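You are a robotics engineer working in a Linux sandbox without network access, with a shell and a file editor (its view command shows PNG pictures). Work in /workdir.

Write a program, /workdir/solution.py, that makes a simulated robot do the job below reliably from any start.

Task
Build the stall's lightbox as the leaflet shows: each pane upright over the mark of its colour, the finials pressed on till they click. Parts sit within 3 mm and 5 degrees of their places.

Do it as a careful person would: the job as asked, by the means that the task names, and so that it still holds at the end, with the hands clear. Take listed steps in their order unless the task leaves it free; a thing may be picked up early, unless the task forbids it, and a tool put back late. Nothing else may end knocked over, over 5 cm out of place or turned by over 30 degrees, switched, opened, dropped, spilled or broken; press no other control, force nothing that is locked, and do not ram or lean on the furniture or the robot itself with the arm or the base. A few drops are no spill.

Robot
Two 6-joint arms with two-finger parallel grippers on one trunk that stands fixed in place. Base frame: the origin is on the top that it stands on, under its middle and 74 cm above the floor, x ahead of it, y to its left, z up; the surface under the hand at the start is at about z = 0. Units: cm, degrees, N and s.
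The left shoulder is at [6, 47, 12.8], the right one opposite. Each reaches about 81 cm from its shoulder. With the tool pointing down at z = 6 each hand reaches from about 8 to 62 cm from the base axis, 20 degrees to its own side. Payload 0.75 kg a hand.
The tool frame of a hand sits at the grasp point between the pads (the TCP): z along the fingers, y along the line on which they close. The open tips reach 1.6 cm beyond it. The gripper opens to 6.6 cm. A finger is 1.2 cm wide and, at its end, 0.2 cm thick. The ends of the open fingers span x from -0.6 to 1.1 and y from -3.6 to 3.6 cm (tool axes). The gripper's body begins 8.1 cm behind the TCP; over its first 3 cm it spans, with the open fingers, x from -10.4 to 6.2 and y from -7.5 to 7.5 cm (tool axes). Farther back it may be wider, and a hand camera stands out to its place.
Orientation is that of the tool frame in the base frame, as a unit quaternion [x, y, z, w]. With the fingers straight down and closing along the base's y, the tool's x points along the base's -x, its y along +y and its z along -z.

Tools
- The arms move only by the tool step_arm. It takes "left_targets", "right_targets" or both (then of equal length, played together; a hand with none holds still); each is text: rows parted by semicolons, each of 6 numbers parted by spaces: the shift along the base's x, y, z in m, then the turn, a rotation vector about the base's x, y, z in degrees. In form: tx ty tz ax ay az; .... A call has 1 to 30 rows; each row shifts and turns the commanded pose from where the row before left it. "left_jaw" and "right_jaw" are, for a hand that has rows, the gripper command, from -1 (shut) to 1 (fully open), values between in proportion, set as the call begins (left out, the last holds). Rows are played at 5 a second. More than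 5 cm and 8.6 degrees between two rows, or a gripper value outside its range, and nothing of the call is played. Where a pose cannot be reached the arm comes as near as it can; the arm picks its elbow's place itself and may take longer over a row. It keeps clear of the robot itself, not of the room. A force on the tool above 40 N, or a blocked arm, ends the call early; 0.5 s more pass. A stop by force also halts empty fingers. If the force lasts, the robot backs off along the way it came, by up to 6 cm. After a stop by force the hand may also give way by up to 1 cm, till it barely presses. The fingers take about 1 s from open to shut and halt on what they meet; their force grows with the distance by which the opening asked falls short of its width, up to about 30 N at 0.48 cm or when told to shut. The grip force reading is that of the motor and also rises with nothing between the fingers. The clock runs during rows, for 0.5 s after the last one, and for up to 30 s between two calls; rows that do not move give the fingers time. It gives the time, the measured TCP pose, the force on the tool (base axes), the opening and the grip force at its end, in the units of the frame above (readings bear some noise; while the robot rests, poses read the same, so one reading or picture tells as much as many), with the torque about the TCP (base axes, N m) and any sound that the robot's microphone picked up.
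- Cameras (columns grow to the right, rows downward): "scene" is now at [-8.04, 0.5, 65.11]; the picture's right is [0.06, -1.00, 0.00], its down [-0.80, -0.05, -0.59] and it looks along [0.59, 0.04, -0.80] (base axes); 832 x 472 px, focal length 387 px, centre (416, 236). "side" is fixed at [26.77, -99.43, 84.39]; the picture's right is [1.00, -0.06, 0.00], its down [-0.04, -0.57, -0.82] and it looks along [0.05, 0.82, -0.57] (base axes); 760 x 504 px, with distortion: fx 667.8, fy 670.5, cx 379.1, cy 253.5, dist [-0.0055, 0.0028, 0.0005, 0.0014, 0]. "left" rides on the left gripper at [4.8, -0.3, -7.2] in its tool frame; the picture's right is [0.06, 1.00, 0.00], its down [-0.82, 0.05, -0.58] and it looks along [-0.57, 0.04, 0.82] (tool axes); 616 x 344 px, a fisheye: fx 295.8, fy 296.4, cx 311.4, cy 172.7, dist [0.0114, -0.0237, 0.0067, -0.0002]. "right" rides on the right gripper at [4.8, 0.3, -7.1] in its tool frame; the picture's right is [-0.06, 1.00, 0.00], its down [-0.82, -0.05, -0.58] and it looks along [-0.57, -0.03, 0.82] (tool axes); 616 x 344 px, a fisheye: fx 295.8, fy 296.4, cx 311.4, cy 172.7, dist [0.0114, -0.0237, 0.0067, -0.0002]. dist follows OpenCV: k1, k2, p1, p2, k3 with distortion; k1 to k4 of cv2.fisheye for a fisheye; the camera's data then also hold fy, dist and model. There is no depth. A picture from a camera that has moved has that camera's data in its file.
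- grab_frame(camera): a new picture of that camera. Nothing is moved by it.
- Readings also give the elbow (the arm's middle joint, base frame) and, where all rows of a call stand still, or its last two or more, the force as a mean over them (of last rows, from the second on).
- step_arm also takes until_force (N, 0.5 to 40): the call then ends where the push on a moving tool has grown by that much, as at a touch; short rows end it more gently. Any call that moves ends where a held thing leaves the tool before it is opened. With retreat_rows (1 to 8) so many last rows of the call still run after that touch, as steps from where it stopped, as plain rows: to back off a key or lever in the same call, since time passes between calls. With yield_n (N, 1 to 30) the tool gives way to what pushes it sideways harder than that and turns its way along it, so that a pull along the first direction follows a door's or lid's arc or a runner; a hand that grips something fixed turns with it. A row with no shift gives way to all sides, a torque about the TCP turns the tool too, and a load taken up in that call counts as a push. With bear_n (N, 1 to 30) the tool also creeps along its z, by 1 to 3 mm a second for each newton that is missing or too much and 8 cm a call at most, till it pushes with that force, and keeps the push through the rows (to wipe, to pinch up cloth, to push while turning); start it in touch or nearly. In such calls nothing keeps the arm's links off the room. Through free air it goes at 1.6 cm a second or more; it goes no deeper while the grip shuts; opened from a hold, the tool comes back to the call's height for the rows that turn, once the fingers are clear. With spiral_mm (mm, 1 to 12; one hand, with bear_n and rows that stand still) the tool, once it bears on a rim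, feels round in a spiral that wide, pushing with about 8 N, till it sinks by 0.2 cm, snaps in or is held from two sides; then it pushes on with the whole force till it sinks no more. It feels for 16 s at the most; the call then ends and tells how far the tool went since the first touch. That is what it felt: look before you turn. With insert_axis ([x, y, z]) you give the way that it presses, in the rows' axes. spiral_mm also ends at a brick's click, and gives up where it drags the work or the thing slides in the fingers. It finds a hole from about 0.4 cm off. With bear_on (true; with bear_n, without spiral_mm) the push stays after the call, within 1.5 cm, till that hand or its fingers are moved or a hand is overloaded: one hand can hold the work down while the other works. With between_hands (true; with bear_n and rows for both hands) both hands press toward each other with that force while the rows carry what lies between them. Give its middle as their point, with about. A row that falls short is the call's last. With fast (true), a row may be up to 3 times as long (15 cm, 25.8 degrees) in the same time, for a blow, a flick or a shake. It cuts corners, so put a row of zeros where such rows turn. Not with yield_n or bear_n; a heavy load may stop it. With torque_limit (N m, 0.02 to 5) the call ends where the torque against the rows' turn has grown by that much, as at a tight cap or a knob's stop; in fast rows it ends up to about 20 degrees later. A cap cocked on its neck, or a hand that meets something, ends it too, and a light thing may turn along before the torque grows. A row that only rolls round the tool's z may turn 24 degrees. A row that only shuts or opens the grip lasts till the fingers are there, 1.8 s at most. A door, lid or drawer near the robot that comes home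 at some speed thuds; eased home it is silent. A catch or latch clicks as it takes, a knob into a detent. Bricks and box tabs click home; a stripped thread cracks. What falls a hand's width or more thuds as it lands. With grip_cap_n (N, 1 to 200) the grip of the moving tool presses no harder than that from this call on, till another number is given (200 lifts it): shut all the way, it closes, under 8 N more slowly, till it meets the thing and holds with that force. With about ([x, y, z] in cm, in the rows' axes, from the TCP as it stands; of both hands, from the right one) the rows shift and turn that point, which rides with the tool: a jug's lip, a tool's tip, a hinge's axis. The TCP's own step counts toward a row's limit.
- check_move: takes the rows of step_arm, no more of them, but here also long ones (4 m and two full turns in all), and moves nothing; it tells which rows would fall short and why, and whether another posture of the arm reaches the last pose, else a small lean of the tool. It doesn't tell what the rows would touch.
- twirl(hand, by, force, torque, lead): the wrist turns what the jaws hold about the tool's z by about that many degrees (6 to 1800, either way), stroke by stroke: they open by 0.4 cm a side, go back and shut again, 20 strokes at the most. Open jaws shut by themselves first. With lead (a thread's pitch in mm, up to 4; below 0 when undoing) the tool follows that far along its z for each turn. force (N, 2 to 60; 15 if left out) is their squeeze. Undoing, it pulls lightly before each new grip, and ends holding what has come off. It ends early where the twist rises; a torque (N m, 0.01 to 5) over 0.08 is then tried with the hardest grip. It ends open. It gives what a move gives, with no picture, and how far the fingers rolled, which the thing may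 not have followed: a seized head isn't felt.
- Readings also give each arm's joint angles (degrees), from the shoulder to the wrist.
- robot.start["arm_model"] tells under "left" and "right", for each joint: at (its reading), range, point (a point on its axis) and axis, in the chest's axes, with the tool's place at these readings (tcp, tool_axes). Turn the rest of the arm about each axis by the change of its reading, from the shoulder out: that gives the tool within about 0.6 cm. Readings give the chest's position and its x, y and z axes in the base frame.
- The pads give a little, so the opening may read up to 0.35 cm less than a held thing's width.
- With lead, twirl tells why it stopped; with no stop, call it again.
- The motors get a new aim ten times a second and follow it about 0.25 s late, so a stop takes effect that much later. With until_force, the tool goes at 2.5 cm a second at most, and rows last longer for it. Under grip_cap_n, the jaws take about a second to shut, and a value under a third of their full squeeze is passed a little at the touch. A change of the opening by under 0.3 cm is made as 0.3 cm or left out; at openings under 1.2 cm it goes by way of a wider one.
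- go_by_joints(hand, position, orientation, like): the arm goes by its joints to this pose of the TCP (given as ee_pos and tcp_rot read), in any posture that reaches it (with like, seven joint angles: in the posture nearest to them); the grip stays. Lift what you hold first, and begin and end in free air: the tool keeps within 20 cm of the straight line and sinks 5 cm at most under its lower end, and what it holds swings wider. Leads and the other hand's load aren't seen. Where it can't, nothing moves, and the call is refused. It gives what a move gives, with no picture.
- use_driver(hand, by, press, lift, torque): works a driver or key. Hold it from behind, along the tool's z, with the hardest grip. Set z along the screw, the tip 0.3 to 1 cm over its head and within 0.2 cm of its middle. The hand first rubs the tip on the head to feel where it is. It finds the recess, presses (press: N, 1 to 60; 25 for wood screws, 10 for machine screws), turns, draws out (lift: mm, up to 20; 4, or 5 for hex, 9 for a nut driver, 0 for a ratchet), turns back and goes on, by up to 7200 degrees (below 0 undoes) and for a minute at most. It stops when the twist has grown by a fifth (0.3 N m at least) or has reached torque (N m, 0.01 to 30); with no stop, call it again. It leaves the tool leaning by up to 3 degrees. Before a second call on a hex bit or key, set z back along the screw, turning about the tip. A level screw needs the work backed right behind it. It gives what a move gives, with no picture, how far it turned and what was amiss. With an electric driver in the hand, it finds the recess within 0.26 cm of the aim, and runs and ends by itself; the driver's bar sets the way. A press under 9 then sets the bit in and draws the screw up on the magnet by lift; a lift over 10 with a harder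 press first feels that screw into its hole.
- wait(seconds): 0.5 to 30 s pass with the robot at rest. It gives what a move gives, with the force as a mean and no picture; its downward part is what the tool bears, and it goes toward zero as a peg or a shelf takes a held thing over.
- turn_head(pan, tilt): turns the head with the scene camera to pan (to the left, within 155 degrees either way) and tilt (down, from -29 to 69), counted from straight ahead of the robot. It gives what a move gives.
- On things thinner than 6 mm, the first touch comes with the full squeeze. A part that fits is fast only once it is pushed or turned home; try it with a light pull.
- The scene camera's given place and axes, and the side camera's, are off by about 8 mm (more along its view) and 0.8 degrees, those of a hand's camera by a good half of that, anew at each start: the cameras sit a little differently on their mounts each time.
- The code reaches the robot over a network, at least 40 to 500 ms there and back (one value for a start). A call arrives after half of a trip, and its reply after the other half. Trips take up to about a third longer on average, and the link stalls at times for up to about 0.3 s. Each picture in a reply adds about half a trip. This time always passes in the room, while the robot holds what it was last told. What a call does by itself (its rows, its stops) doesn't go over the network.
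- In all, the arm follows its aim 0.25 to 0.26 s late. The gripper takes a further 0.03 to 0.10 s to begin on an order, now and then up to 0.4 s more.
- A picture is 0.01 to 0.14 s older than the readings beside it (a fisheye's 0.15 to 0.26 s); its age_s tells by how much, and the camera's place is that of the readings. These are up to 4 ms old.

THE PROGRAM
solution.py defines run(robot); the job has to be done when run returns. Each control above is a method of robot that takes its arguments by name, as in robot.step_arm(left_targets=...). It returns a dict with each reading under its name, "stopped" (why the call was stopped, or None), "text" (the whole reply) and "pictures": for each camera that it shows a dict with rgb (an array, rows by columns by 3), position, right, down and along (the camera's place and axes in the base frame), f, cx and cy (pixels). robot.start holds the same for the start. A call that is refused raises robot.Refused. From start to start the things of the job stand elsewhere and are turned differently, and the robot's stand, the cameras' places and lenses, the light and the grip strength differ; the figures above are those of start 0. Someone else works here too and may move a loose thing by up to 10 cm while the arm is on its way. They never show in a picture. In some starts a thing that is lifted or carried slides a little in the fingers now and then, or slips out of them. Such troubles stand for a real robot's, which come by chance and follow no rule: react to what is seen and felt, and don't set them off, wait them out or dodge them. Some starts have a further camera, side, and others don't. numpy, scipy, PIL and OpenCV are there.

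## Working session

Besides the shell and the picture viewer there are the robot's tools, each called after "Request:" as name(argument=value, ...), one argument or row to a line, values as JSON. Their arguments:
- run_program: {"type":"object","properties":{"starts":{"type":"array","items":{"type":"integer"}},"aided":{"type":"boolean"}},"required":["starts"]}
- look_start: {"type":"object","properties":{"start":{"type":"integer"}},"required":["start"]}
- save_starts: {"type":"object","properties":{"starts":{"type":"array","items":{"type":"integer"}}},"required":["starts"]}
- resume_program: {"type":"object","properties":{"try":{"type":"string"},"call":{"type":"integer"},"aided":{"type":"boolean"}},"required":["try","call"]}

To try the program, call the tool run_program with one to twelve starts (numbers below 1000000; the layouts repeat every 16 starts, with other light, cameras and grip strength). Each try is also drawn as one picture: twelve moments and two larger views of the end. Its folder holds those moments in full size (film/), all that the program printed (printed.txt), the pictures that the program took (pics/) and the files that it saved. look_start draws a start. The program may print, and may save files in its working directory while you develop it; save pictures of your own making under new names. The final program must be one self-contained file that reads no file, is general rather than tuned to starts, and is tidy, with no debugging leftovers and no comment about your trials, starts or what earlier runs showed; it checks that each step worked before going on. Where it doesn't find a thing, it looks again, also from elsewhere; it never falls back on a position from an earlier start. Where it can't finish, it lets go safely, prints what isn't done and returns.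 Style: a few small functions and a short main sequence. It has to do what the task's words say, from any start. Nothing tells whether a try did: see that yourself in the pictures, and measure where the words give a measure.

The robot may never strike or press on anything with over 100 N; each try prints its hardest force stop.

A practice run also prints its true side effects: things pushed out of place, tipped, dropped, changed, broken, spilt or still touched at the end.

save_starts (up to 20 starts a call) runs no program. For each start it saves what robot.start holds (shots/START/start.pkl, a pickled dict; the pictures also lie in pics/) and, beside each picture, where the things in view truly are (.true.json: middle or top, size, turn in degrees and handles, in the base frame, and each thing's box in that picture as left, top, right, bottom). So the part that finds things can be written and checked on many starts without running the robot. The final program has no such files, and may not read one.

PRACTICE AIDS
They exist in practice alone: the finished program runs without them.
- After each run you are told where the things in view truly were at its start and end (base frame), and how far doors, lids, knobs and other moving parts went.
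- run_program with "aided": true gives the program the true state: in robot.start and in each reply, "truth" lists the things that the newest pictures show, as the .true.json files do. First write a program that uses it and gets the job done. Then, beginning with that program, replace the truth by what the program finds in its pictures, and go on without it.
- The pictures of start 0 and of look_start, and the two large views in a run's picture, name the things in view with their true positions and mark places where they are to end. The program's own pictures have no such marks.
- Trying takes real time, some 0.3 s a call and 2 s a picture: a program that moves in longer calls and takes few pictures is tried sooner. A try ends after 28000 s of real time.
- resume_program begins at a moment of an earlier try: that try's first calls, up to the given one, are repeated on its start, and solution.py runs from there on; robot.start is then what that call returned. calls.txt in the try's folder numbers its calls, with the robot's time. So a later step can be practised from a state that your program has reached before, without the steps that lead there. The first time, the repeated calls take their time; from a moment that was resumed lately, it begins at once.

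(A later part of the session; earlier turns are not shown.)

View /workdir/v.png

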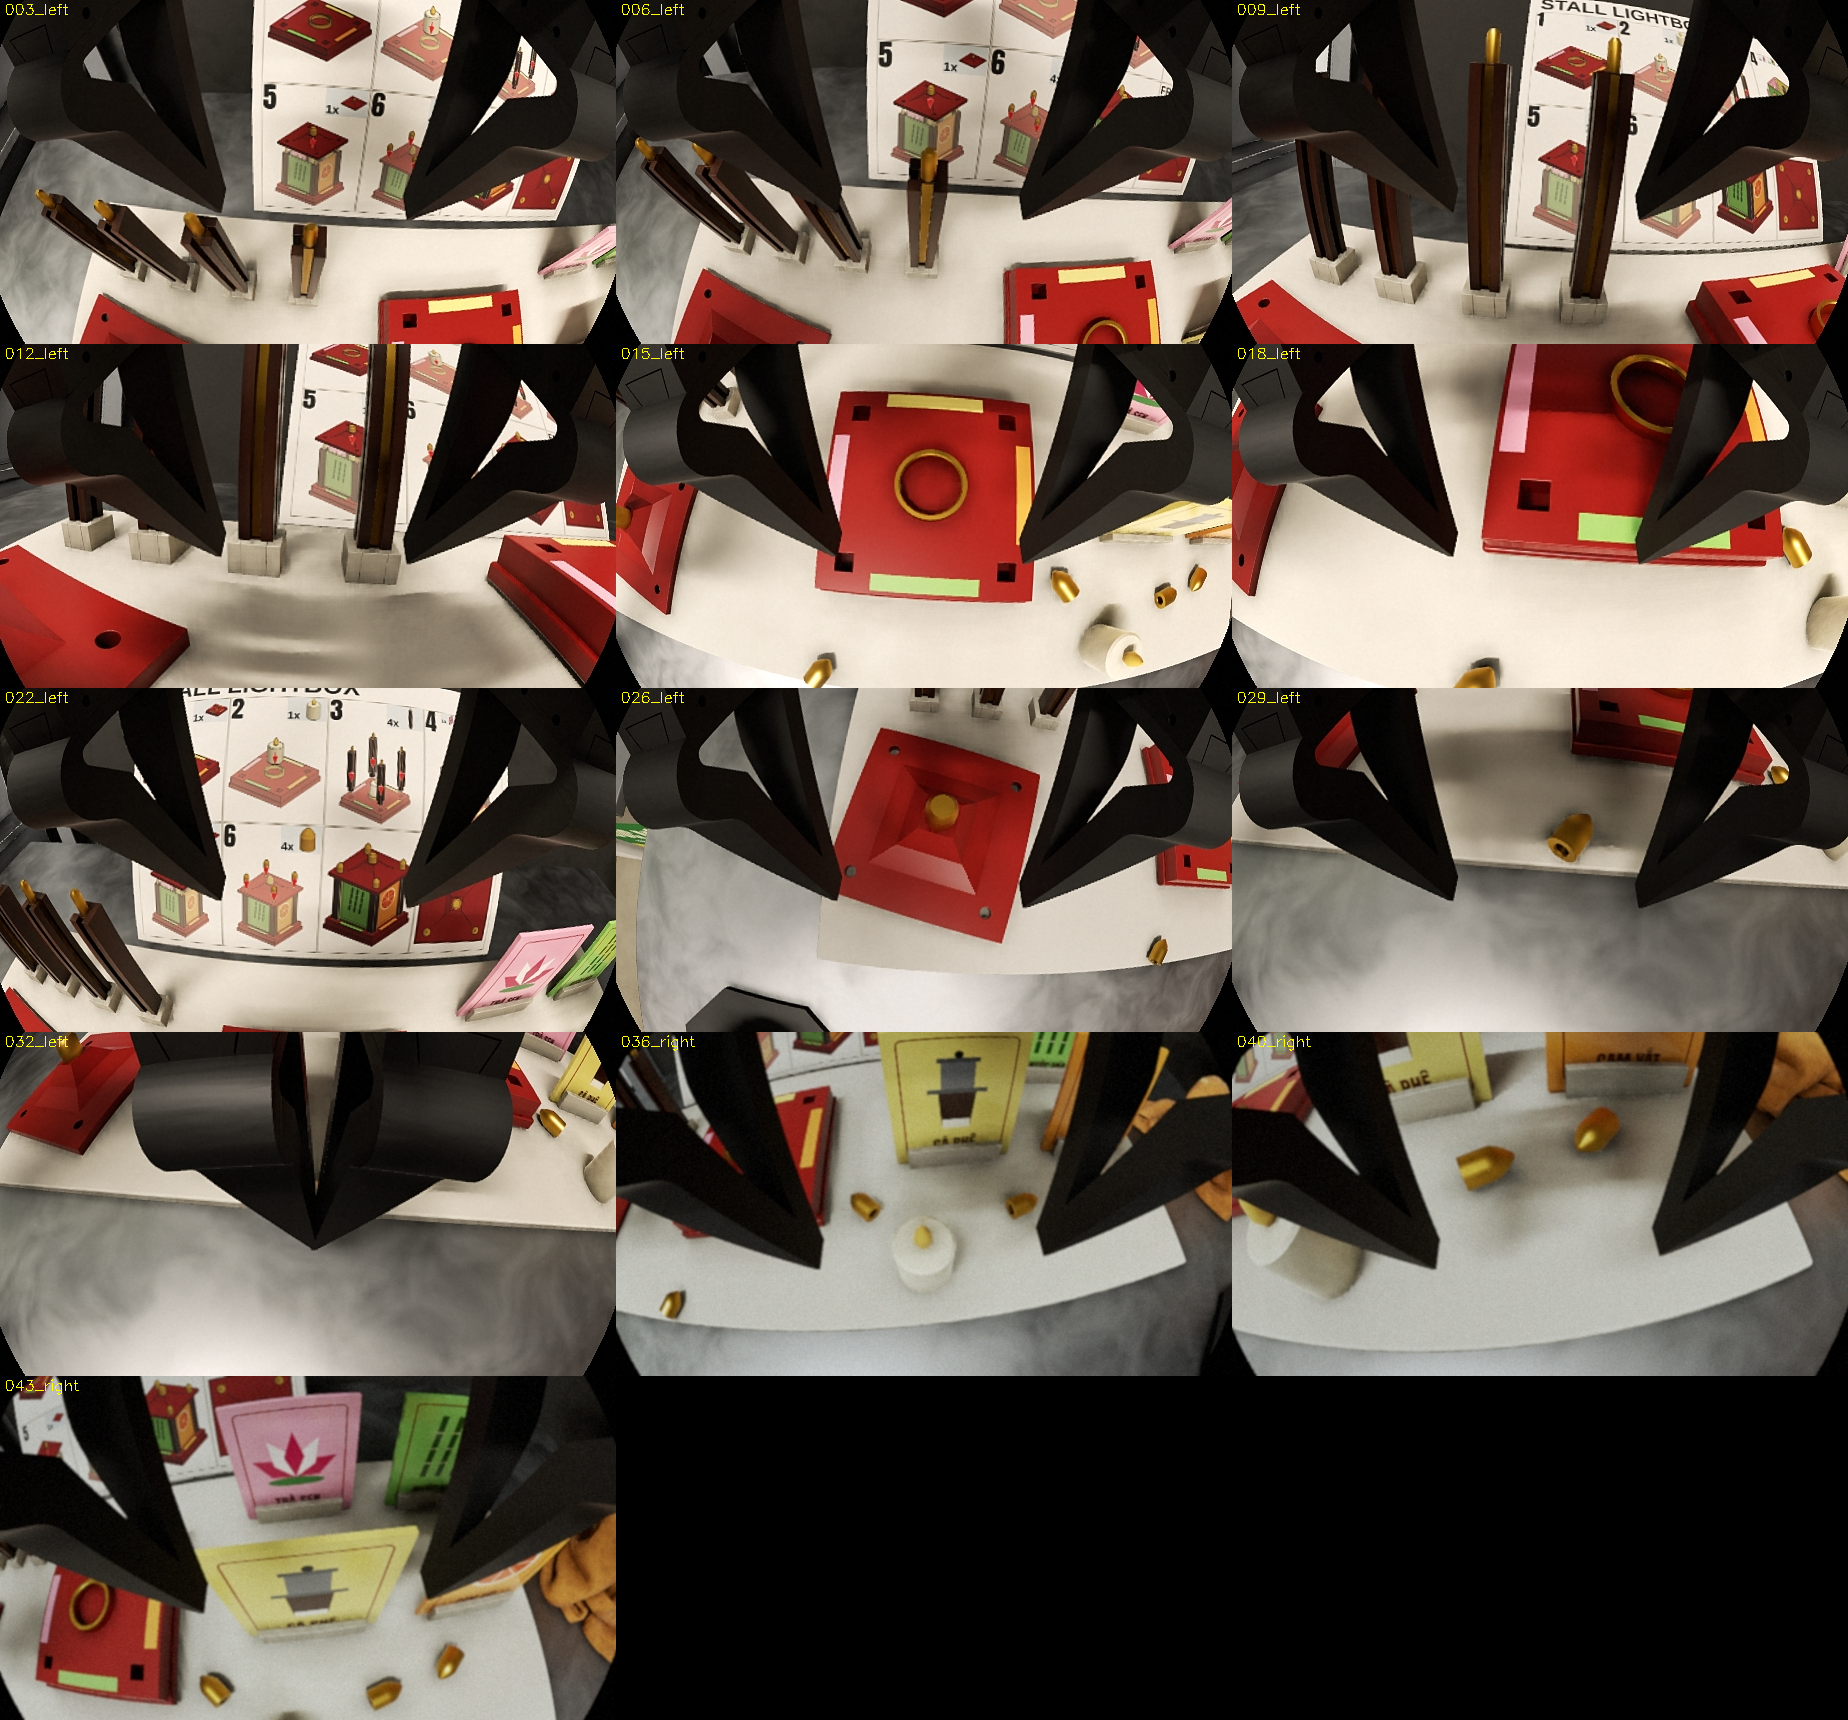

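```bash
cd /workdir; python3 -c "
import cv2,numpy as np
def c(n,x0,y0,x1,y1,s):
    i=cv2.rotate(cv2.imread(f'runs/003_start0/pics/{n}.png'),cv2.ROTATE_180)[y0:y1,x0:x1]
    i=(255*(i/255.)**0.55).astype(np.uint8)
    return cv2.resize(i,None,fx=s,fy=s,interpolation=cv2.INTER_CUBIC)
a=c('003_left',20,175,340,315,4); b=c('006_left',20,130,340,280,4)
cv2.imwrite('v.png',np.vstack([a,b]))
"
```

```text
(no output)
```

View /workdir/v.png

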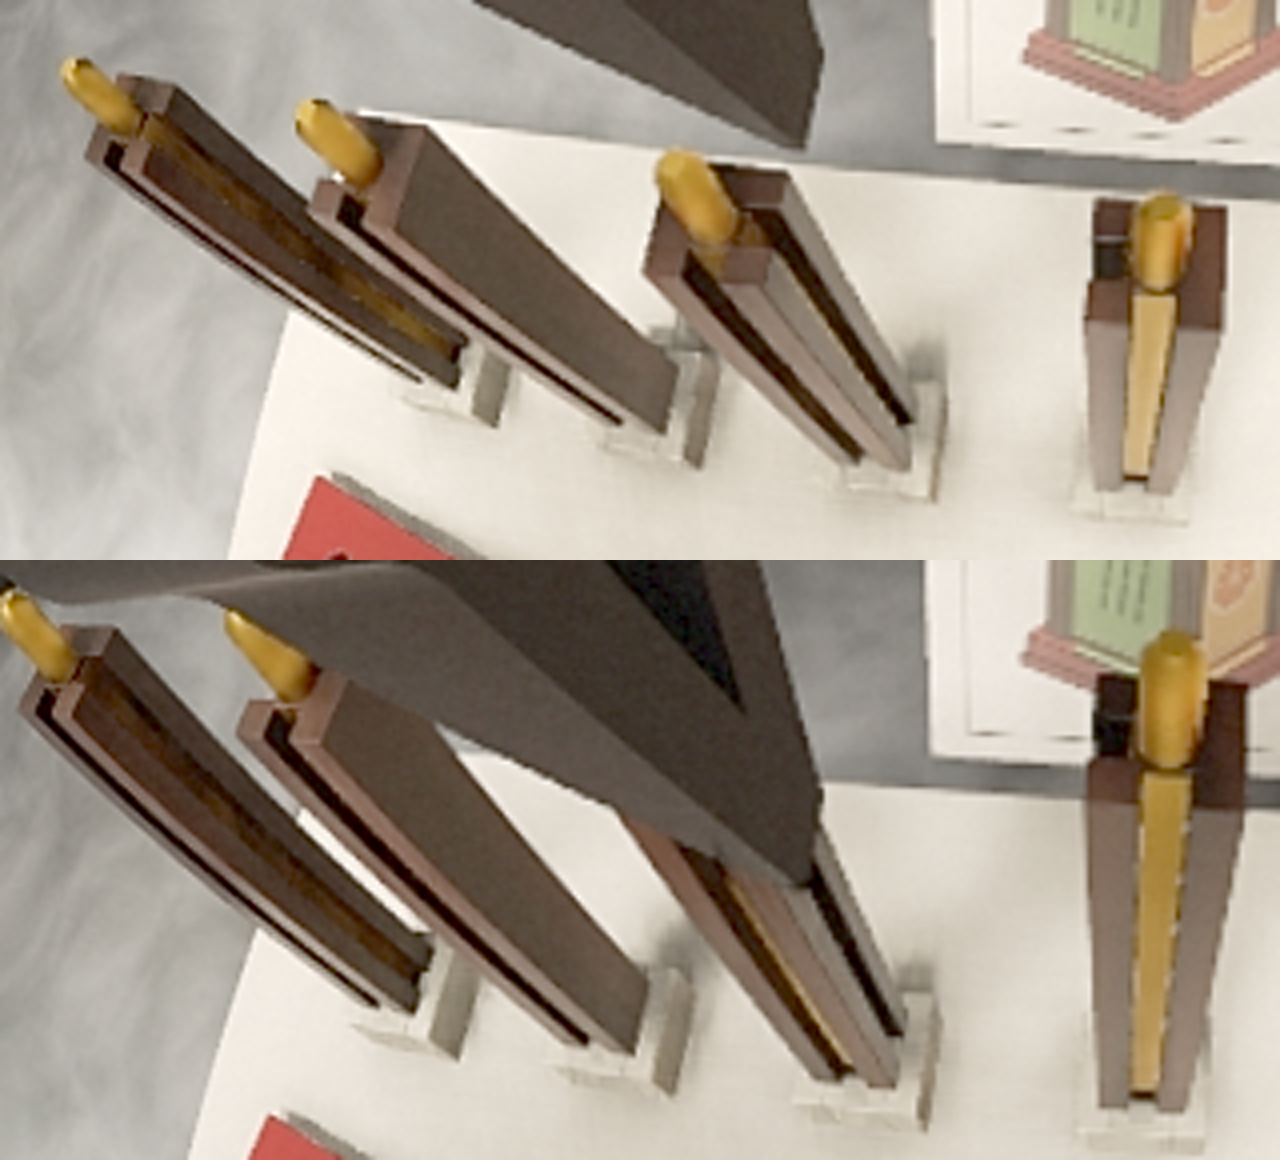

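```bash
cd /workdir; cat > dev/kin.py <<'E'
import numpy as np
from scipy.spatial.transform import Rotation as Rot
def Rz(a):
    c,s=np.cos(np.radians(a)),np.sin(np.radians(a)); return np.array([[c,-s,0],[s,c,0],[0,0,1.]])
def Ry(a):
    c,s=np.cos(np.radians(a)),np.sin(np.radians(a)); return np.array([[c,0,s],[0,1.,0],[-s,0,c]])
def Rx(a):
    c,s=np.cos(np.radians(a)),np.sin(np.radians(a)); return np.array([[1.,0,0],[0,c,-s],[0,s,c]])
DOWN=np.diag([-1.,1,-1])
SIDE={'left':1,'right':-1}
GEO=[6.0,30.0,30.0,20.0]
LIM=np.array([[-175,175],[-104,70],[2,178],[-175,175],[-105,126],[-175,175.]])
def fk(h,q,g=GEO):
    s=-SIDE[h]
    R=Rz(s*q[0])@Ry(q[1]); p=np.array([6,47.*SIDE[h],12.8])+R@[g[0],0,g[1]]
    R=R@Ry(q[2]); p=p+R[:,2]*g[2]
    R=R@Rz(s*q[3])@Ry(q[4])@Rz(s*q[5])
    return p+R[:,2]*g[3],R
def ik(h,p,R,flip=False,g=GEO):
    s=-SIDE[h]
    w=np.asarray(p)-R[:,2]*g[3]-[6,47.*SIDE[h],12.8]
    a=np.hypot(g[0],g[1]); off=np.degrees(np.arctan2(g[0],g[1])); d=np.linalg.norm(w)
    c=(d*d-a*a-g[2]**2)/(2*a*g[2])
    if abs(c)>1: return None
    e=np.arccos(c)
    q1=np.degrees(np.arctan2(w[1],w[0]))
    up=np.degrees(np.arctan2(np.hypot(w[0],w[1]),w[2])-np.arctan2(g[2]*np.sin(e),a+g[2]*c))
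    q2=up-off; q3=np.degrees(e)+off
    W=(Rz(q1)@Ry(q2+q3)).T@R
    k=-1 if flip else 1
    q5=k*np.degrees(np.arccos(np.clip(W[2,2],-1,1)))
    q4=np.degrees(np.arctan2(k*W[1,2],k*W[0,2])); q6=np.degrees(np.arctan2(k*W[2,1],-k*W[2,0]))
    return np.array([s*q1,q2,q3,s*q4,q5,s*q6])
def rq(r,h): return np.array(r[h+'_joint angles'])[[0,1,3,4,5,6]]
def rpose(r,h): return np.array(r[h+'_ee_pos'],float),Rot.from_quat(r[h+'_tcp_rot']).as_matrix()
E
cat > dev/t1.py <<'E'
import sys; sys.path.insert(0,'dev')
from kin import *
import pickle
from scipy.optimize import least_squares
L=[r for t,r in pickle.load(open('runs/003_start0/log.pkl','rb')) if 'time_s' in r]
L+=[pickle.load(open(f'shots/{s}/start.pkl','rb')) for s in range(16)]
def res(g):
    o=[]
    for r in L:
        for h in SIDE:
            p,R=fk(h,rq(r,h),g); P,RR=rpose(r,h)
            o.append(np.r_[p-P+g[4:7],Rot.from_matrix(R@RR.T).as_rotvec(degrees=True)])
    return np.array(o)
x=least_squares(lambda g:res(g).ravel(),GEO+[0,0,0]).x; print(x,res(x).std(0),res(x).mean(0))
print(res(np.array(GEO+[0,0,0])).std(0),res(np.array(GEO+[0,0,0])).mean(0))
r=L[5]; print(ik('left',*rpose(r,'left')),rq(r,'left'))
for r in L[-16:]:
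  for h in SIDE:
    P,R=rpose(r,h); c=r['pictures'][h]
    print(h,np.round(R.T@(c['position']-P),2),np.round(R.T@c['right'],3),np.round(R.T@c['along'],3),c['f'],c['fy'],c['cx'],c['cy'],c['dist'],c['rgb'].shape)
E
python3 dev/t1.py
```

```text
[5.93048215e+00 3.00017831e+01 3.00241956e+01 1.99872671e+01
 6.60343352e-03 9.52424967e-03 1.04003455e-02] [0.02380067 0.01913882 0.02587441 0.06288219 0.05512538 0.09072672] [ 5.93783779e-11 -1.83090220e-10 -1.08698006e-10  4.44244309e-03
  5.39501185e-02  1.13286589e-02]
[0.02460915 0.03789519 0.0328338  0.06288219 0.05512538 0.09072672] [ 0.02009773 -0.00679152 -0.03537949  0.00444244  0.05395012  0.01132866]
[ 52.18732633   4.04234119 116.40740615 -47.79808195  42.21961724
  83.15712573] [ 52.1   4.2 116.3 -47.7  42.1  82.9]
left [ 4.8  -0.34 -7.08] [ 0.061  0.998 -0.001] [-0.575  0.035  0.818] 295.8 296.4 311.4 172.7 [ 0.0114 -0.0237  0.0067 -0.0002] (344, 616, 3)
right [ 4.69  0.35 -7.11] [-0.061  0.998  0.   ] [-0.574 -0.035  0.818] 295.8 296.4 311.4 172.7 [ 0.0114 -0.0237  0.0067 -0.0002] (344, 616, 3)
left [ 4.8  -0.32 -7.05] [0.059 0.998 0.002] [-0.574  0.032  0.818] 295.8 296.4 311.4 172.7 [ 0.0114 -0.0237  0.0067 -0.0002] (344, 616, 3)
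right [ 4.63  0.37 -7.12] [-0.06   0.998  0.001] [-0.574 -0.035  0.818] 295.8 296.4 311.4 172.7 [ 0.0114 -0.0237  0.0067 -0.0002] (344, 616, 3)
left [ 4.7  -0.28 -7.06] [ 0.059  0.998 -0.   ] [-0.574  0.034  0.818] 295.8 296.4 311.4 172.7 [ 0.0114 -0.0237  0.0067 -0.0002] (344, 616, 3)
right [ 4.91  0.26 -7.09] [-0.061  0.998 -0.   ] [-0.573 -0.035  0.819] 295.8 296.4 311.4 172.7 [ 0.0114 -0.0237  0.0067 -0.0002] (344, 616, 3)
left [ 4.81 -0.28 -7.1 ] [ 0.062  0.998 -0.001] [-0.574  0.036  0.818] 295.8 296.4 311.4 172.7 [ 0.0114 -0.0237  0.0067 -0.0002] (344, 616, 3)
right [ 4.65  0.23 -7.12] [-0.059  0.998 -0.002] [-0.574 -0.033  0.818] 295.8 296.4 311.4 172.7 [ 0.0114 -0.0237  0.0067 -0.0002] (344, 616, 3)
left [ 4.74 -0.24 -7.08] [ 0.059  0.998 -0.002] [-0.575  0.036  0.818] 295.8 296.4 311.4 172.7 [ 0.0114 -0.0237  0.0067 -0.0002] (344, 616, 3)
right [ 4.82  0.18 -7.11] [-0.059  0.998 -0.001] [-0.574 -0.033  0.819] 295.8 296.4 311.4 172.7 [ 0.0114 -0.0237  0.0067 -0.0002] (344, 616, 3)
left [ 4.81 -0.32 -7.07] [0.06  0.998 0.001] [-0.575  0.034  0.818] 295.8 296.4 311.4 172.7 [ 0.0114 -0.0237  0.0067 -0.0002] (344, 616, 3)
right [ 4.64  0.34 -7.12] [-0.058  0.998 -0.   ] [-0.575 -0.034  0.818] 295.8 296.4 311.4 172.7 [ 0.0114 -0.0237  0.0067 -0.0002] (344, 616, 3)
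left [ 4.71 -0.26 -7.08] [0.06  0.998 0.001] [-0.574  0.034  0.818] 295.8 296.4 311.4 172.7 [ 0.0114 -0.0237  0.0067 -0.0002] (344, 616, 3)
right [ 4.85  0.16 -7.1 ] [-0.06   0.998  0.   ] [-0.573 -0.034  0.818] 295.8 296.4 311.4 172.7 [ 0.0114 -0.0237  0.0067 -0.0002] (344, 616, 3)
left [ 4.74 -0.27 -7.1 ] [ 0.058  0.998 -0.001] [-0.572  0.034  0.819] 295.8 296.4 311.4 172.7 [ 0.0114 -0.0237  0.0067 -0.0002] (344, 616, 3)
right [ 4.67  0.2  -7.09] [-0.063  0.998 -0.   ] [-0.574 -0.036  0.818] 295.8 296.4 311.4 172.7 [ 0.0114 -0.0237  0.0067 -0.0002] (344, 616, 3)
left [ 4.72 -0.25 -7.07] [0.058 0.998 0.001] [-0.575  0.032  0.818] 295.8 296.4 311.4 172.7 [ 0.0114 -0.0237  0.0067 -0.0002] (344, 616, 3)
right [ 4.84  0.26 -7.1 ] [-0.061  0.998 -0.001] [-0.575 -0.035  0.817] 295.8 296.4 311.4 172.7 [ 0.0114 -0.0237  0.0067 -0.0002] (344, 616, 3)
left [ 4.8  -0.35 -7.06] [0.061 0.998 0.001] [-0.573  0.034  0.819] 295.8 296.4 311.4 172.7 [ 0.0114 -0.0237  0.0067 -0.0002] (344, 616, 3)
right [ 4.57  0.36 -7.05] [-0.059  0.998  0.   ] [-0.574 -0.034  0.818] 295.8 296.4 311.4 172.7 [ 0.0114 -0.0237  0.0067 -0.0002] (344, 616, 3)
left [ 4.67 -0.26 -7.1 ] [0.06  0.998 0.001] [-0.573  0.034  0.818] 295.8 296.4 311.4 172.7 [ 0.0114 -0.0237  0.0067 -0.0002] (344, 616, 3)
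right [ 4.83  0.26 -7.1 ] [-0.059  0.998  0.   ] [-0.574 -0.034  0.818] 295.8 296.4 311.4 172.7 [ 0.0114 -0.0237  0.0067 -0.0002] (344, 616, 3)
left [ 4.7  -0.23 -7.06] [0.06  0.998 0.002] [-0.573  0.033  0.819] 295.8 296.4 311.4 172.7 [ 0.0114 -0.0237  0.0067 -0.0002] (344, 616, 3)
right [ 4.85  0.2  -7.12] [-0.06   0.998  0.001] [-0.572 -0.036  0.819] 295.8 296.4 311.4 172.7 [ 0.0114 -0.0237  0.0067 -0.0002] (344, 616, 3)
left [ 4.78 -0.32 -7.08] [0.061 0.998 0.   ] [-0.574  0.035  0.818] 295.8 296.4 311.4 172.7 [ 0.0114 -0.0237  0.0067 -0.0002] (344, 616, 3)
right [ 4.67  0.41 -7.08] [-0.059  0.998 -0.001] [-0.574 -0.033  0.818] 295.8 296.4 311.4 172.7 [ 0.0114 -0.0237  0.0067 -0.0002] (344, 616, 3)
left [ 4.76 -0.21 -7.11] [ 0.059  0.998 -0.   ] [-0.574  0.034  0.818] 295.8 296.4 311.4 172.7 [ 0.0114 -0.0237  0.0067 -0.0002] (344, 616, 3)
right [ 4.74  0.18 -7.11] [-0.061  0.998 -0.002] [-0.574 -0.034  0.818] 295.8 296.4 311.4 172.7 [ 0.0114 -0.0237  0.0067 -0.0002] (344, 616, 3)
left [ 4.7  -0.35 -7.06] [ 0.062  0.998 -0.001] [-0.572  0.036  0.82 ] 295.8 296.4 311.4 172.7 [ 0.0114 -0.0237  0.0067 -0.0002] (344, 616, 3)
right [ 4.83  0.4  -7.09] [-0.059  0.998 -0.001] [-0.572 -0.033  0.82 ] 295.8 296.4 311.4 172.7 [ 0.0114 -0.0237  0.0067 -0.0002] (344, 616, 3)
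left [ 4.68 -0.3  -7.04] [0.062 0.998 0.002] [-0.575  0.034  0.817] 295.8 296.4 311.4 172.7 [ 0.0114 -0.0237  0.0067 -0.0002] (344, 616, 3)
right [ 4.87  0.34 -7.1 ] [-0.06   0.998  0.001] [-0.573 -0.035  0.819] 295.8 296.4 311.4 172.7 [ 0.0114 -0.0237  0.0067 -0.0002] (344, 616, 3)
```

```bash
cd /workdir; cat > dev/t2.py <<'E'
import cv2,numpy as np,pickle,sys
sys.path.insert(0,'dev')
from kin import *
ims=[]
for s in range(16):
    d=pickle.load(open(f'shots/{s}/start.pkl','rb')); c=d['pictures']['side']
    print(s,c['position'])
    p,R=rpose(d,'right')
    Rc=np.array([c['right'],c['down'],c['along']])
    def pr(P):
        v=Rc@(P-c['position']); return np.array([c['f']*v[0]/v[2]+c['cx'],c['fy']*v[1]/v[2]+c['cy']])
    u=pr(p+R@[0,0,-10]).astype(int)
    i=np.pad(c['rgb'][:,:,::-1],((150,150),(150,150),(0,0)))[u[1]+30:u[1]+270,u[0]+30:u[0]+270]
    i=(255*(i/255.)**0.6).astype(np.uint8)
    ims.append(cv2.resize(i,(400,400),interpolation=cv2.INTER_CUBIC))
cv2.imwrite('v.png',np.vstack([np.hstack(ims[i:i+4]) for i in (0,4,8)]))
E
python3 dev/t2.py
```

```text
0 [ 26.77 -99.43  84.39]
1 [  32.57 -112.76  133.07]
2 [48.41 49.24 92.75]
3 [ 26.62 -73.38  60.16]
4 [-3.95 75.7  96.11]
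5 [-38.63  76.02  88.51]
6 [-34.3   76.12 148.4 ]
7 [-10.88  65.96  99.03]
8 [-21.47  58.2  113.73]
9 [-27.52  56.41 115.22]
10 [-13.92 -78.78 100.67]
11 [ 55.45 109.63  77.75]
12 [-5.65 79.89 98.14]
13 [ 64.1  -66.96  69.82]
14 [-2.56 47.59 86.59]
15 [ 62.83 -62.41  72.47]
```

View /workdir/v.png

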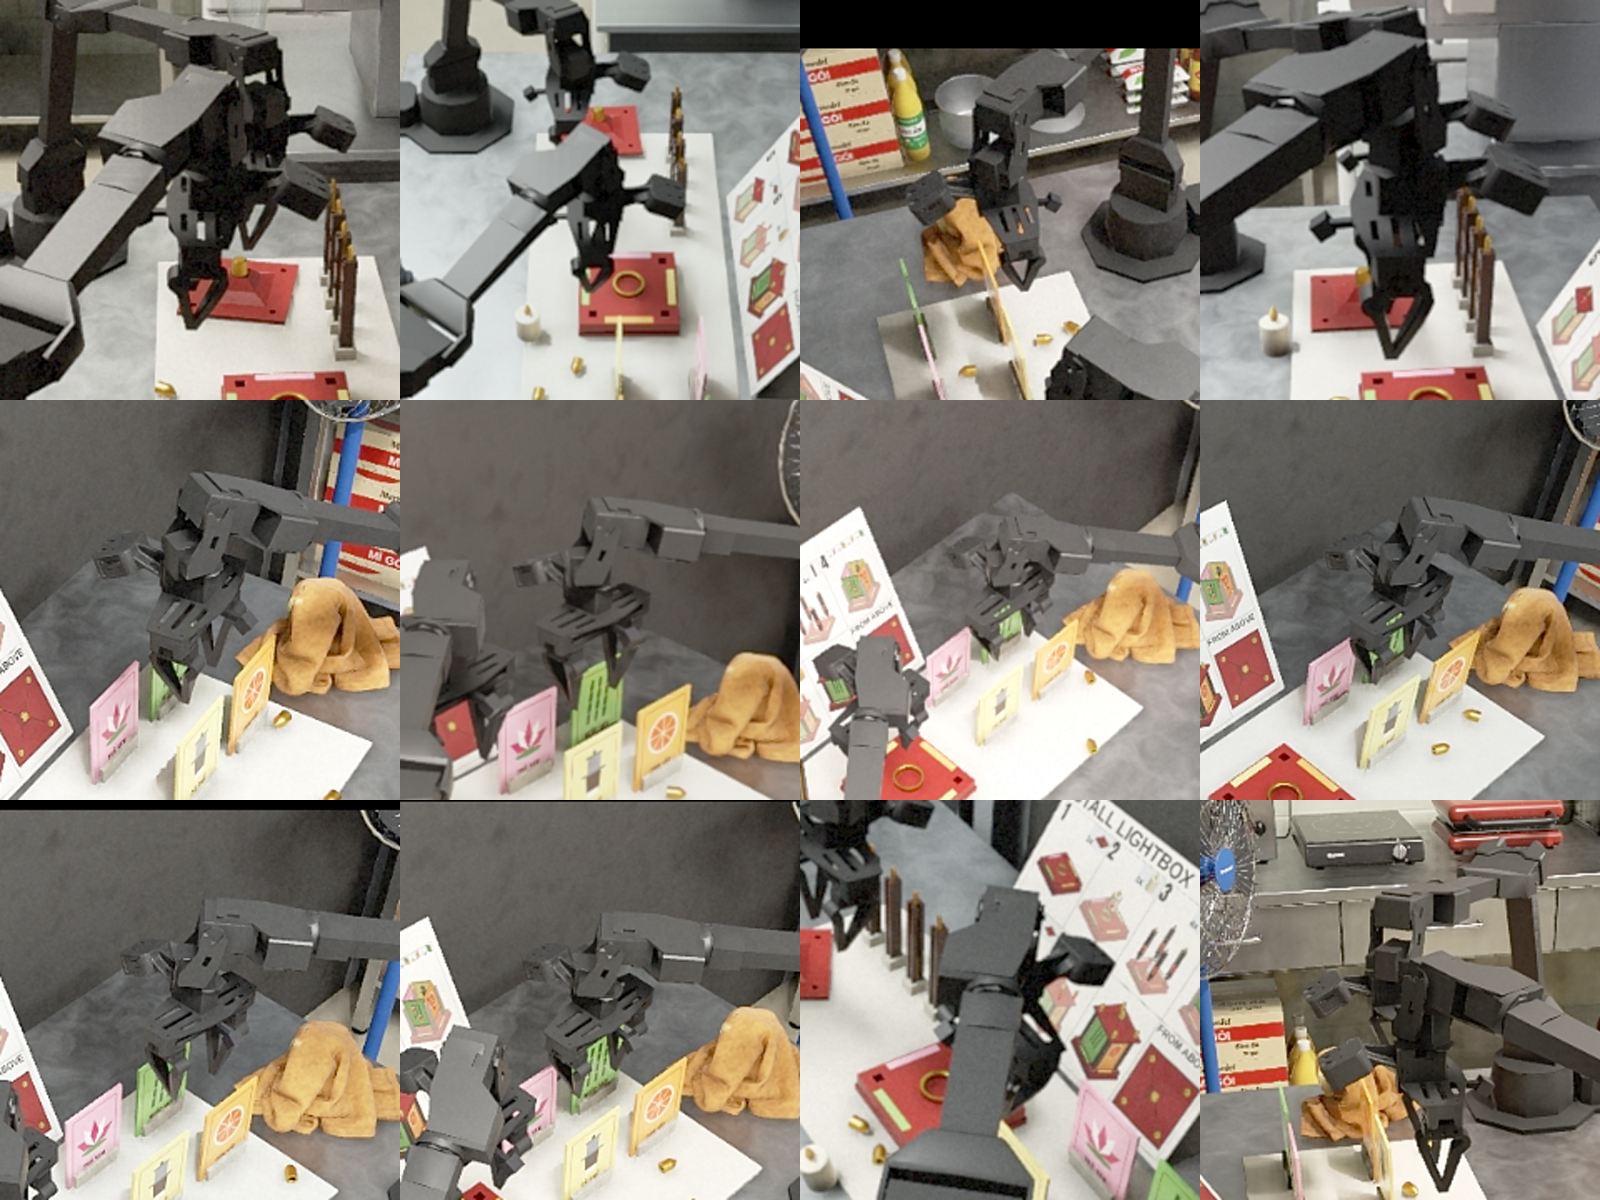

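```bash
cd /workdir; sed -i 's/GEO=\[6.0,/GEO=[5.955,/' dev/kin.py; cat > dev/base1.py <<'E'
import pickle, time
LOG=[]
def keep(tag,r,**kw):
    d=dict(r); d.update(kw); LOG.append((tag,d)); return r
def dump(): pickle.dump(LOG,open('log.pkl','wb'))
def mount(h):
    s=SIDE[h]
    r=np.array([0.06*s,0.998,0]); a=np.array([-0.574,0.0345*s,0.818]); r/=np.linalg.norm(r); a-=r*(r@a); a/=np.linalg.norm(a)
    return np.array([4.75,-0.29*s,-7.09]),np.column_stack([r,np.cross(a,r),a])
def okq(q,m=3): return q is not None and np.all(q>LIM[:,0]+m) and np.all(q<LIM[:,1]-m)
class Arm:
    def __init__(s,robot,h):
        s.robot=robot; s.h=h; s.read(robot.start); s.cq=s.q.copy()
    def read(s,r):
        s.p,s.R=rpose(r,s.h); s.r=r; q=rq(r,s.h); k=ik(s.h,s.p,s.R,q[4]<0); s.q=q if k is None or abs(k-q).max()>1 else k
    def play(s,qs,jaw=None,tag='',**kw):
        rows=[]; p0,R0=fk(s.h,s.cq)
        for q in qs:
            p,R=fk(s.h,q); rows.append(' '.join('%.7f'%v for v in np.r_[(p-p0)/100,Rot.from_matrix(R@R0.T).as_rotvec(degrees=True)])); p0,R0=p,R
        s.cq=np.array(qs[-1],float)
        while rows:
            a={s.h+'_targets':'; '.join(rows[:30])}; rows=rows[30:]
            if jaw is not None: a[s.h+'_jaw']=jaw
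            r=s.robot.step_arm(**a,**kw); s.read(r)
        keep(tag,r,hand=s.h,cq=s.cq.copy(),q=s.q.copy())
        extra=[l for l in r['text'].split('\n') if not any(l.startswith(k) for k in ('time_s','left_','right_','chest','head','left joints','right joints'))]
        print(tag,s.h,'t',r['time_s'],'dq',np.round(s.q-s.cq,2),'dp',np.round(s.p-p,2),'F',r[s.h+'_force'],'gap',r[s.h+'_finger_gap'],r['stopped'] or '',*extra)
        return r
    def goq(s,q,step=3.0,turn=7.0,rest=0,**kw):
        q=np.array(q,float); n=1
        while True:
            qs=[s.cq+(q-s.cq)*t/n for t in range(n+1)]; P=[fk(s.h,k) for k in qs]
            if all(np.linalg.norm(a[0]-b[0])<=step and Rot.from_matrix(a[1]@b[1].T).magnitude()<=np.radians(turn) for a,b in zip(P,P[1:])): break
            n+=1
        return s.play(qs[1:]+[q]*rest,**kw)
    def go(s,p,R=None,step=3.0,turn=7.0,rest=0,**kw):
        p0,R0=fk(s.h,s.cq); R=R0 if R is None else R; p=np.array(p,float)
        w=Rot.from_matrix(R@R0.T).as_rotvec()
        n=max(1,int(np.ceil(max(np.linalg.norm(p-p0)/step,np.degrees(np.linalg.norm(w))/turn))))
        qs=[ik(s.h,p0+(p-p0)*t/n,Rot.from_rotvec(w*t/n).as_matrix()@R0,s.cq[4]<0) for t in range(1,n+1)]
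        assert all(okq(q,0) for q in qs),('unreachable',p,qs)
        return s.play(qs+[qs[-1]]*rest,**kw)
    def look(s,tag=''):
        return keep(tag,s.robot.grab_frame(camera=s.h),hand=s.h,q=s.q.copy(),cq=s.cq.copy(),gap=s.r[s.h+'_finger_gap'])
def truth(r,name): return [t for t in r['truth'] if name in t['name']]
E
cat > dev/e2.py <<'E'
def run(robot):
    keep('start',robot.start)
    C=np.array(truth(robot.start,'plinth')[0]['centre']); C[2]=3.8
    A={h:Arm(robot,h) for h in SIDE}
    rng=np.random.default_rng(1)
    for h in SIDE: A[h].go([26,30*SIDE[h],27],DOWN,tag='park')
    for h in SIDE:
        a=A[h]; n=0
        while n<22:
            tilt=rng.uniform(0,45); az=rng.uniform(-180,180); roll=rng.uniform(-100,100)
            R=Rz(az)@Ry(-tilt)@Rz(-az)@Rz(roll)@DOWN
            mp,mR=mount(h)
            d=R@(Ry(-rng.uniform(10,35))@[0,0,1]); cam=C-d*rng.uniform(22,32); p=cam-R@mp
            q=ik(h,p,R)
            if not okq(q,8) or q[4]<25 or p[2]<19 or p[0]>42: continue
            if min(fk(h,a.cq+(q-a.cq)*t)[0][2] for t in np.linspace(0,1,9))<19: continue
            if abs(q-a.cq).max()>120: continue
            a.goq(q,tag='view'); a.look('view'); n+=1
        q0=ik(h,[34,C[1]+8*SIDE[h],22],DOWN); a.goq(q0,tag='home')
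        if h=='left':
          for j in range(6):
            e=np.eye(6)[j]
            for d in (4,4.2,4.4,4.2,4.0,3.6,3.2,2.8,0):
                a.goq(q0+e*d,tag='j%d %.1f'%(j,d))
        a.goq(ik(h,[26,30*SIDE[h],27],DOWN),tag='park')
    dump()
E
cat dev/kin.py dev/base1.py dev/e2.py > solution.py
```

```text
(no output)
```

Request:
run_program(
  starts=[0,5],
  aided=true,
)

```text
start 0: the program ran to its end; ended at 220 s after 148 calls; force stops 0; side effects: none; picture: runs/004_start0/film.png
truly, at the start (base frame, cm): green lightbox pane middle [46.5, -30.5, 7.1], turned -90.0 degrees; orange lightbox pane middle [35.0, -30.5, 7.1], turned -90.0 degrees; yellow lightbox pane middle [35.0, -17.0, 7.1], turned -90.0 degrees; pink lightbox pane middle [46.5, -17.0, 7.1], turned -90.0 degrees; grooved post middle [45.3, 35.0, 9.0], turned -180.0 degrees; grooved post middle [45.3, 29.0, 9.0], turned 90.0 degrees; grooved post middle [45.3, 23.0, 9.0], turned -180.0 degrees; grooved post middle [45.3, 17.0, 9.0], turned 90.0 degrees; battery candle middle [24.9, -13.4, 4.2], turned -102.0 degrees; lightbox roof middle [32.4, 33.0, 3.5], turned 78.0 degrees; brass finial middle [30.4, -8.9, 1.6], turned 132.0 degrees; brass finial middle [22.4, 9.6, 1.6], turned 58.0 degrees; brass finial middle [28.8, -21.8, 1.6], turned 16.0 degrees; brass finial middle [30.0, -27.1, 1.6], turned -136.0 degrees; lightbox plinth middle [36.8, 2.0, 2.8], turned -90.0 degrees; lightbox board middle [36.8, 2.0, 1.5], turned -90.0 degrees
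truly, at the end (base frame, cm): green lightbox pane middle [46.5, -30.5, 7.1], turned -90.0 degrees; orange lightbox pane middle [35.0, -30.5, 7.1], turned -90.0 degrees; yellow lightbox pane middle [35.0, -17.0, 7.1], turned -90.0 degrees; pink lightbox pane middle [46.5, -17.0, 7.1], turned -90.0 degrees; grooved post middle [45.3, 35.0, 9.0], turned -180.0 degrees; grooved post middle [45.3, 29.0, 9.0], turned 90.0 degrees; grooved post middle [45.3, 23.0, 9.0], turned -180.0 degrees; grooved post middle [45.3, 17.0, 9.0], turned 90.0 degrees; battery candle middle [24.9, -13.4, 4.2], turned -102.0 degrees; lightbox roof middle [32.4, 33.0, 3.5], turned 78.0 degrees; brass finial middle [30.4, -8.9, 1.6], turned 132.0 degrees; brass finial middle [22.4, 9.6, 1.6], turned 58.0 degrees; brass finial middle [28.8, -21.8, 1.6], turned 16.0 degrees; brass finial middle [30.0, -27.1, 1.6], turned -136.0 degrees; orange t-shirt middle [33.7, -50.8, 3.2], its own corners (two of the hem, then the upper outer ends) [[33.3, -42.9, 0.1], [34.1, -50.1, 0.1], [23.9, -55.7, 0.1], [41.4, -45.3, 0.1]], the middle of its top edge [31.4, -59.2, 0.5], 20% lying open; lightbox plinth middle [36.8, 2.0, 2.8], turned -90.0 degrees
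23 -0.03 -0.74] F [1.6, 3.4, 0.7] gap 6.6 
view right t 150.2 dq [-0.26 -0.6   1.23  0.9  -0.14  0.02] dp [-0.26 -0.32 -0.21] F [-1.8, -3.9, -1.3] gap 6.6 
view right t 155.5 dq [ 0.52  0.67 -0.15 -2.    0.17  1.18] dp [-0.07 -0.02 -0.82] F [2.4, 2.6, 1.0] gap 6.6 
view right t 158.1 dq [ 0.21 -0.25  0.51 -0.74  0.53  0.41] dp [-0.13 -0.34 -0.13] F [-2.0, -3.6, -1.5] gap 6.6 
view right t 161.1 dq [ 0.25  0.97 -1.18 -0.6   1.81 -0.76] dp [-0.1  -0.18 -0.24] F [-0.5, -4.7, -1.8] gap 6.6 
view right t 165.6 dq [ 0.27  0.54  0.7  -0.24 -0.58  0.68] dp [-0.1   0.15 -0.85] F [0.8, 3.5, 1.7] gap 6.6 
view right t 169.8 dq [-0.29  0.72 -0.68  0.73  1.47  0.61] dp [-0.13 -0.13 -0.19] F [0.0, 0.9, 1.0] gap 6.6 
view right t 173.8 dq [-0.28  0.43 -0.27  0.91  0.42 -1.05] dp [-0.04  0.01 -0.28] F [1.2, 3.0, 0.5] gap 6.6 
view right t 176.8 dq [-0.17 -0.31  0.41  0.98  1.26 -0.06] dp [-0.52 -0.35 -0.13] F [-2.1, -2.1, -1.0] gap 6.6 
view right t 179.2 dq [-0.65  0.23  0.01  0.81  0.63 -0.19] dp [ 0.16 -0.34 -0.2 ] F [-3.5, -3.6, -2.7] gap 6.6 
view right t 181.4 dq [-0.25  1.57 -1.15  1.1   1.1  -0.87] dp [ 0.05  0.32 -0.67] F [0.9, 2.4, 0.9] gap 6.6 
view right t 184.3 dq [-0.27 -0.72  1.57  0.69 -0.71 -0.4 ] dp [-0.11 -0.25 -0.19] F [-1.8, -3.5, -1.3] gap 6.6 
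view right t 187.2 dq [-0.21  1.62 -0.3   0.97  0.95  0.77] dp [-0.09  0.11 -1.15] F [-1.1, 0.4, -1.6] gap 6.6 
view right t 189.9 dq [-0.62 -0.45  0.14  0.48  0.08 -0.57] dp [ 0.27 -0.31  0.35] F [-0.5, 0.4, 1.2] gap 6.6 
view right t 193.9 dq [-0.82  2.53 -4.62  1.27  4.    0.  ] dp [ 0.15 -0.29 -0.05] F [-3.6, -3.8, -1.4] gap 6.6 
view right t 195.9 dq [-0.55  3.38 -6.24  1.35  4.28 -0.97] dp [-0.03 -0.1  -0.24] F [-1.5, -2.1, -0.7] gap 6.6 
view right t 199.2 dq [-0.58  0.85  0.11  0.46 -0.09 -0.77] dp [ 0.33 -0.06 -0.77] F [2.1, 3.2, -0.3] gap 6.6 
view right t 203.7 dq [ 0.32 -0.12  0.71 -0.89  0.84 -0.36] dp [-0.08 -0.44 -0.17] F [-0.7, -4.2, -0.9] gap 6.6 
view right t 207.7 dq [ 0.17 -0.01  0.63  0.   -0.22  0.2 ] dp [-0.17  0.   -0.33] F [-0.2, -2.3, -1.8] gap 6.6 
view right t 211.1 dq [-0.28  1.52 -1.17  0.79  1.34  0.29] dp [ 0.03  0.11 -0.67] F [3.0, 2.9, 0.7] gap 6.6 
view right t 213.8 dq [-0.07  0.26  0.09  0.46  0.3  -0.23] dp [-0.12  0.   -0.23] F [-2.7, -1.7, -1.6] gap 6.6 
home right t 216.6 dq [-0.42 -0.5   1.19  0.45 -0.53 -0.67] dp [ 0.07 -0.27 -0.18] F [-1.6, -4.8, -2.2] gap 6.6 
park right t 219.5 dq [ 0.07  0.62 -1.9   0.25  1.22  0.22] dp [0.12 0.26 0.7 ] F [1.5, 1.0, 1.5] gap 6.6

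start 5: the simulator could not run this start; take another
```

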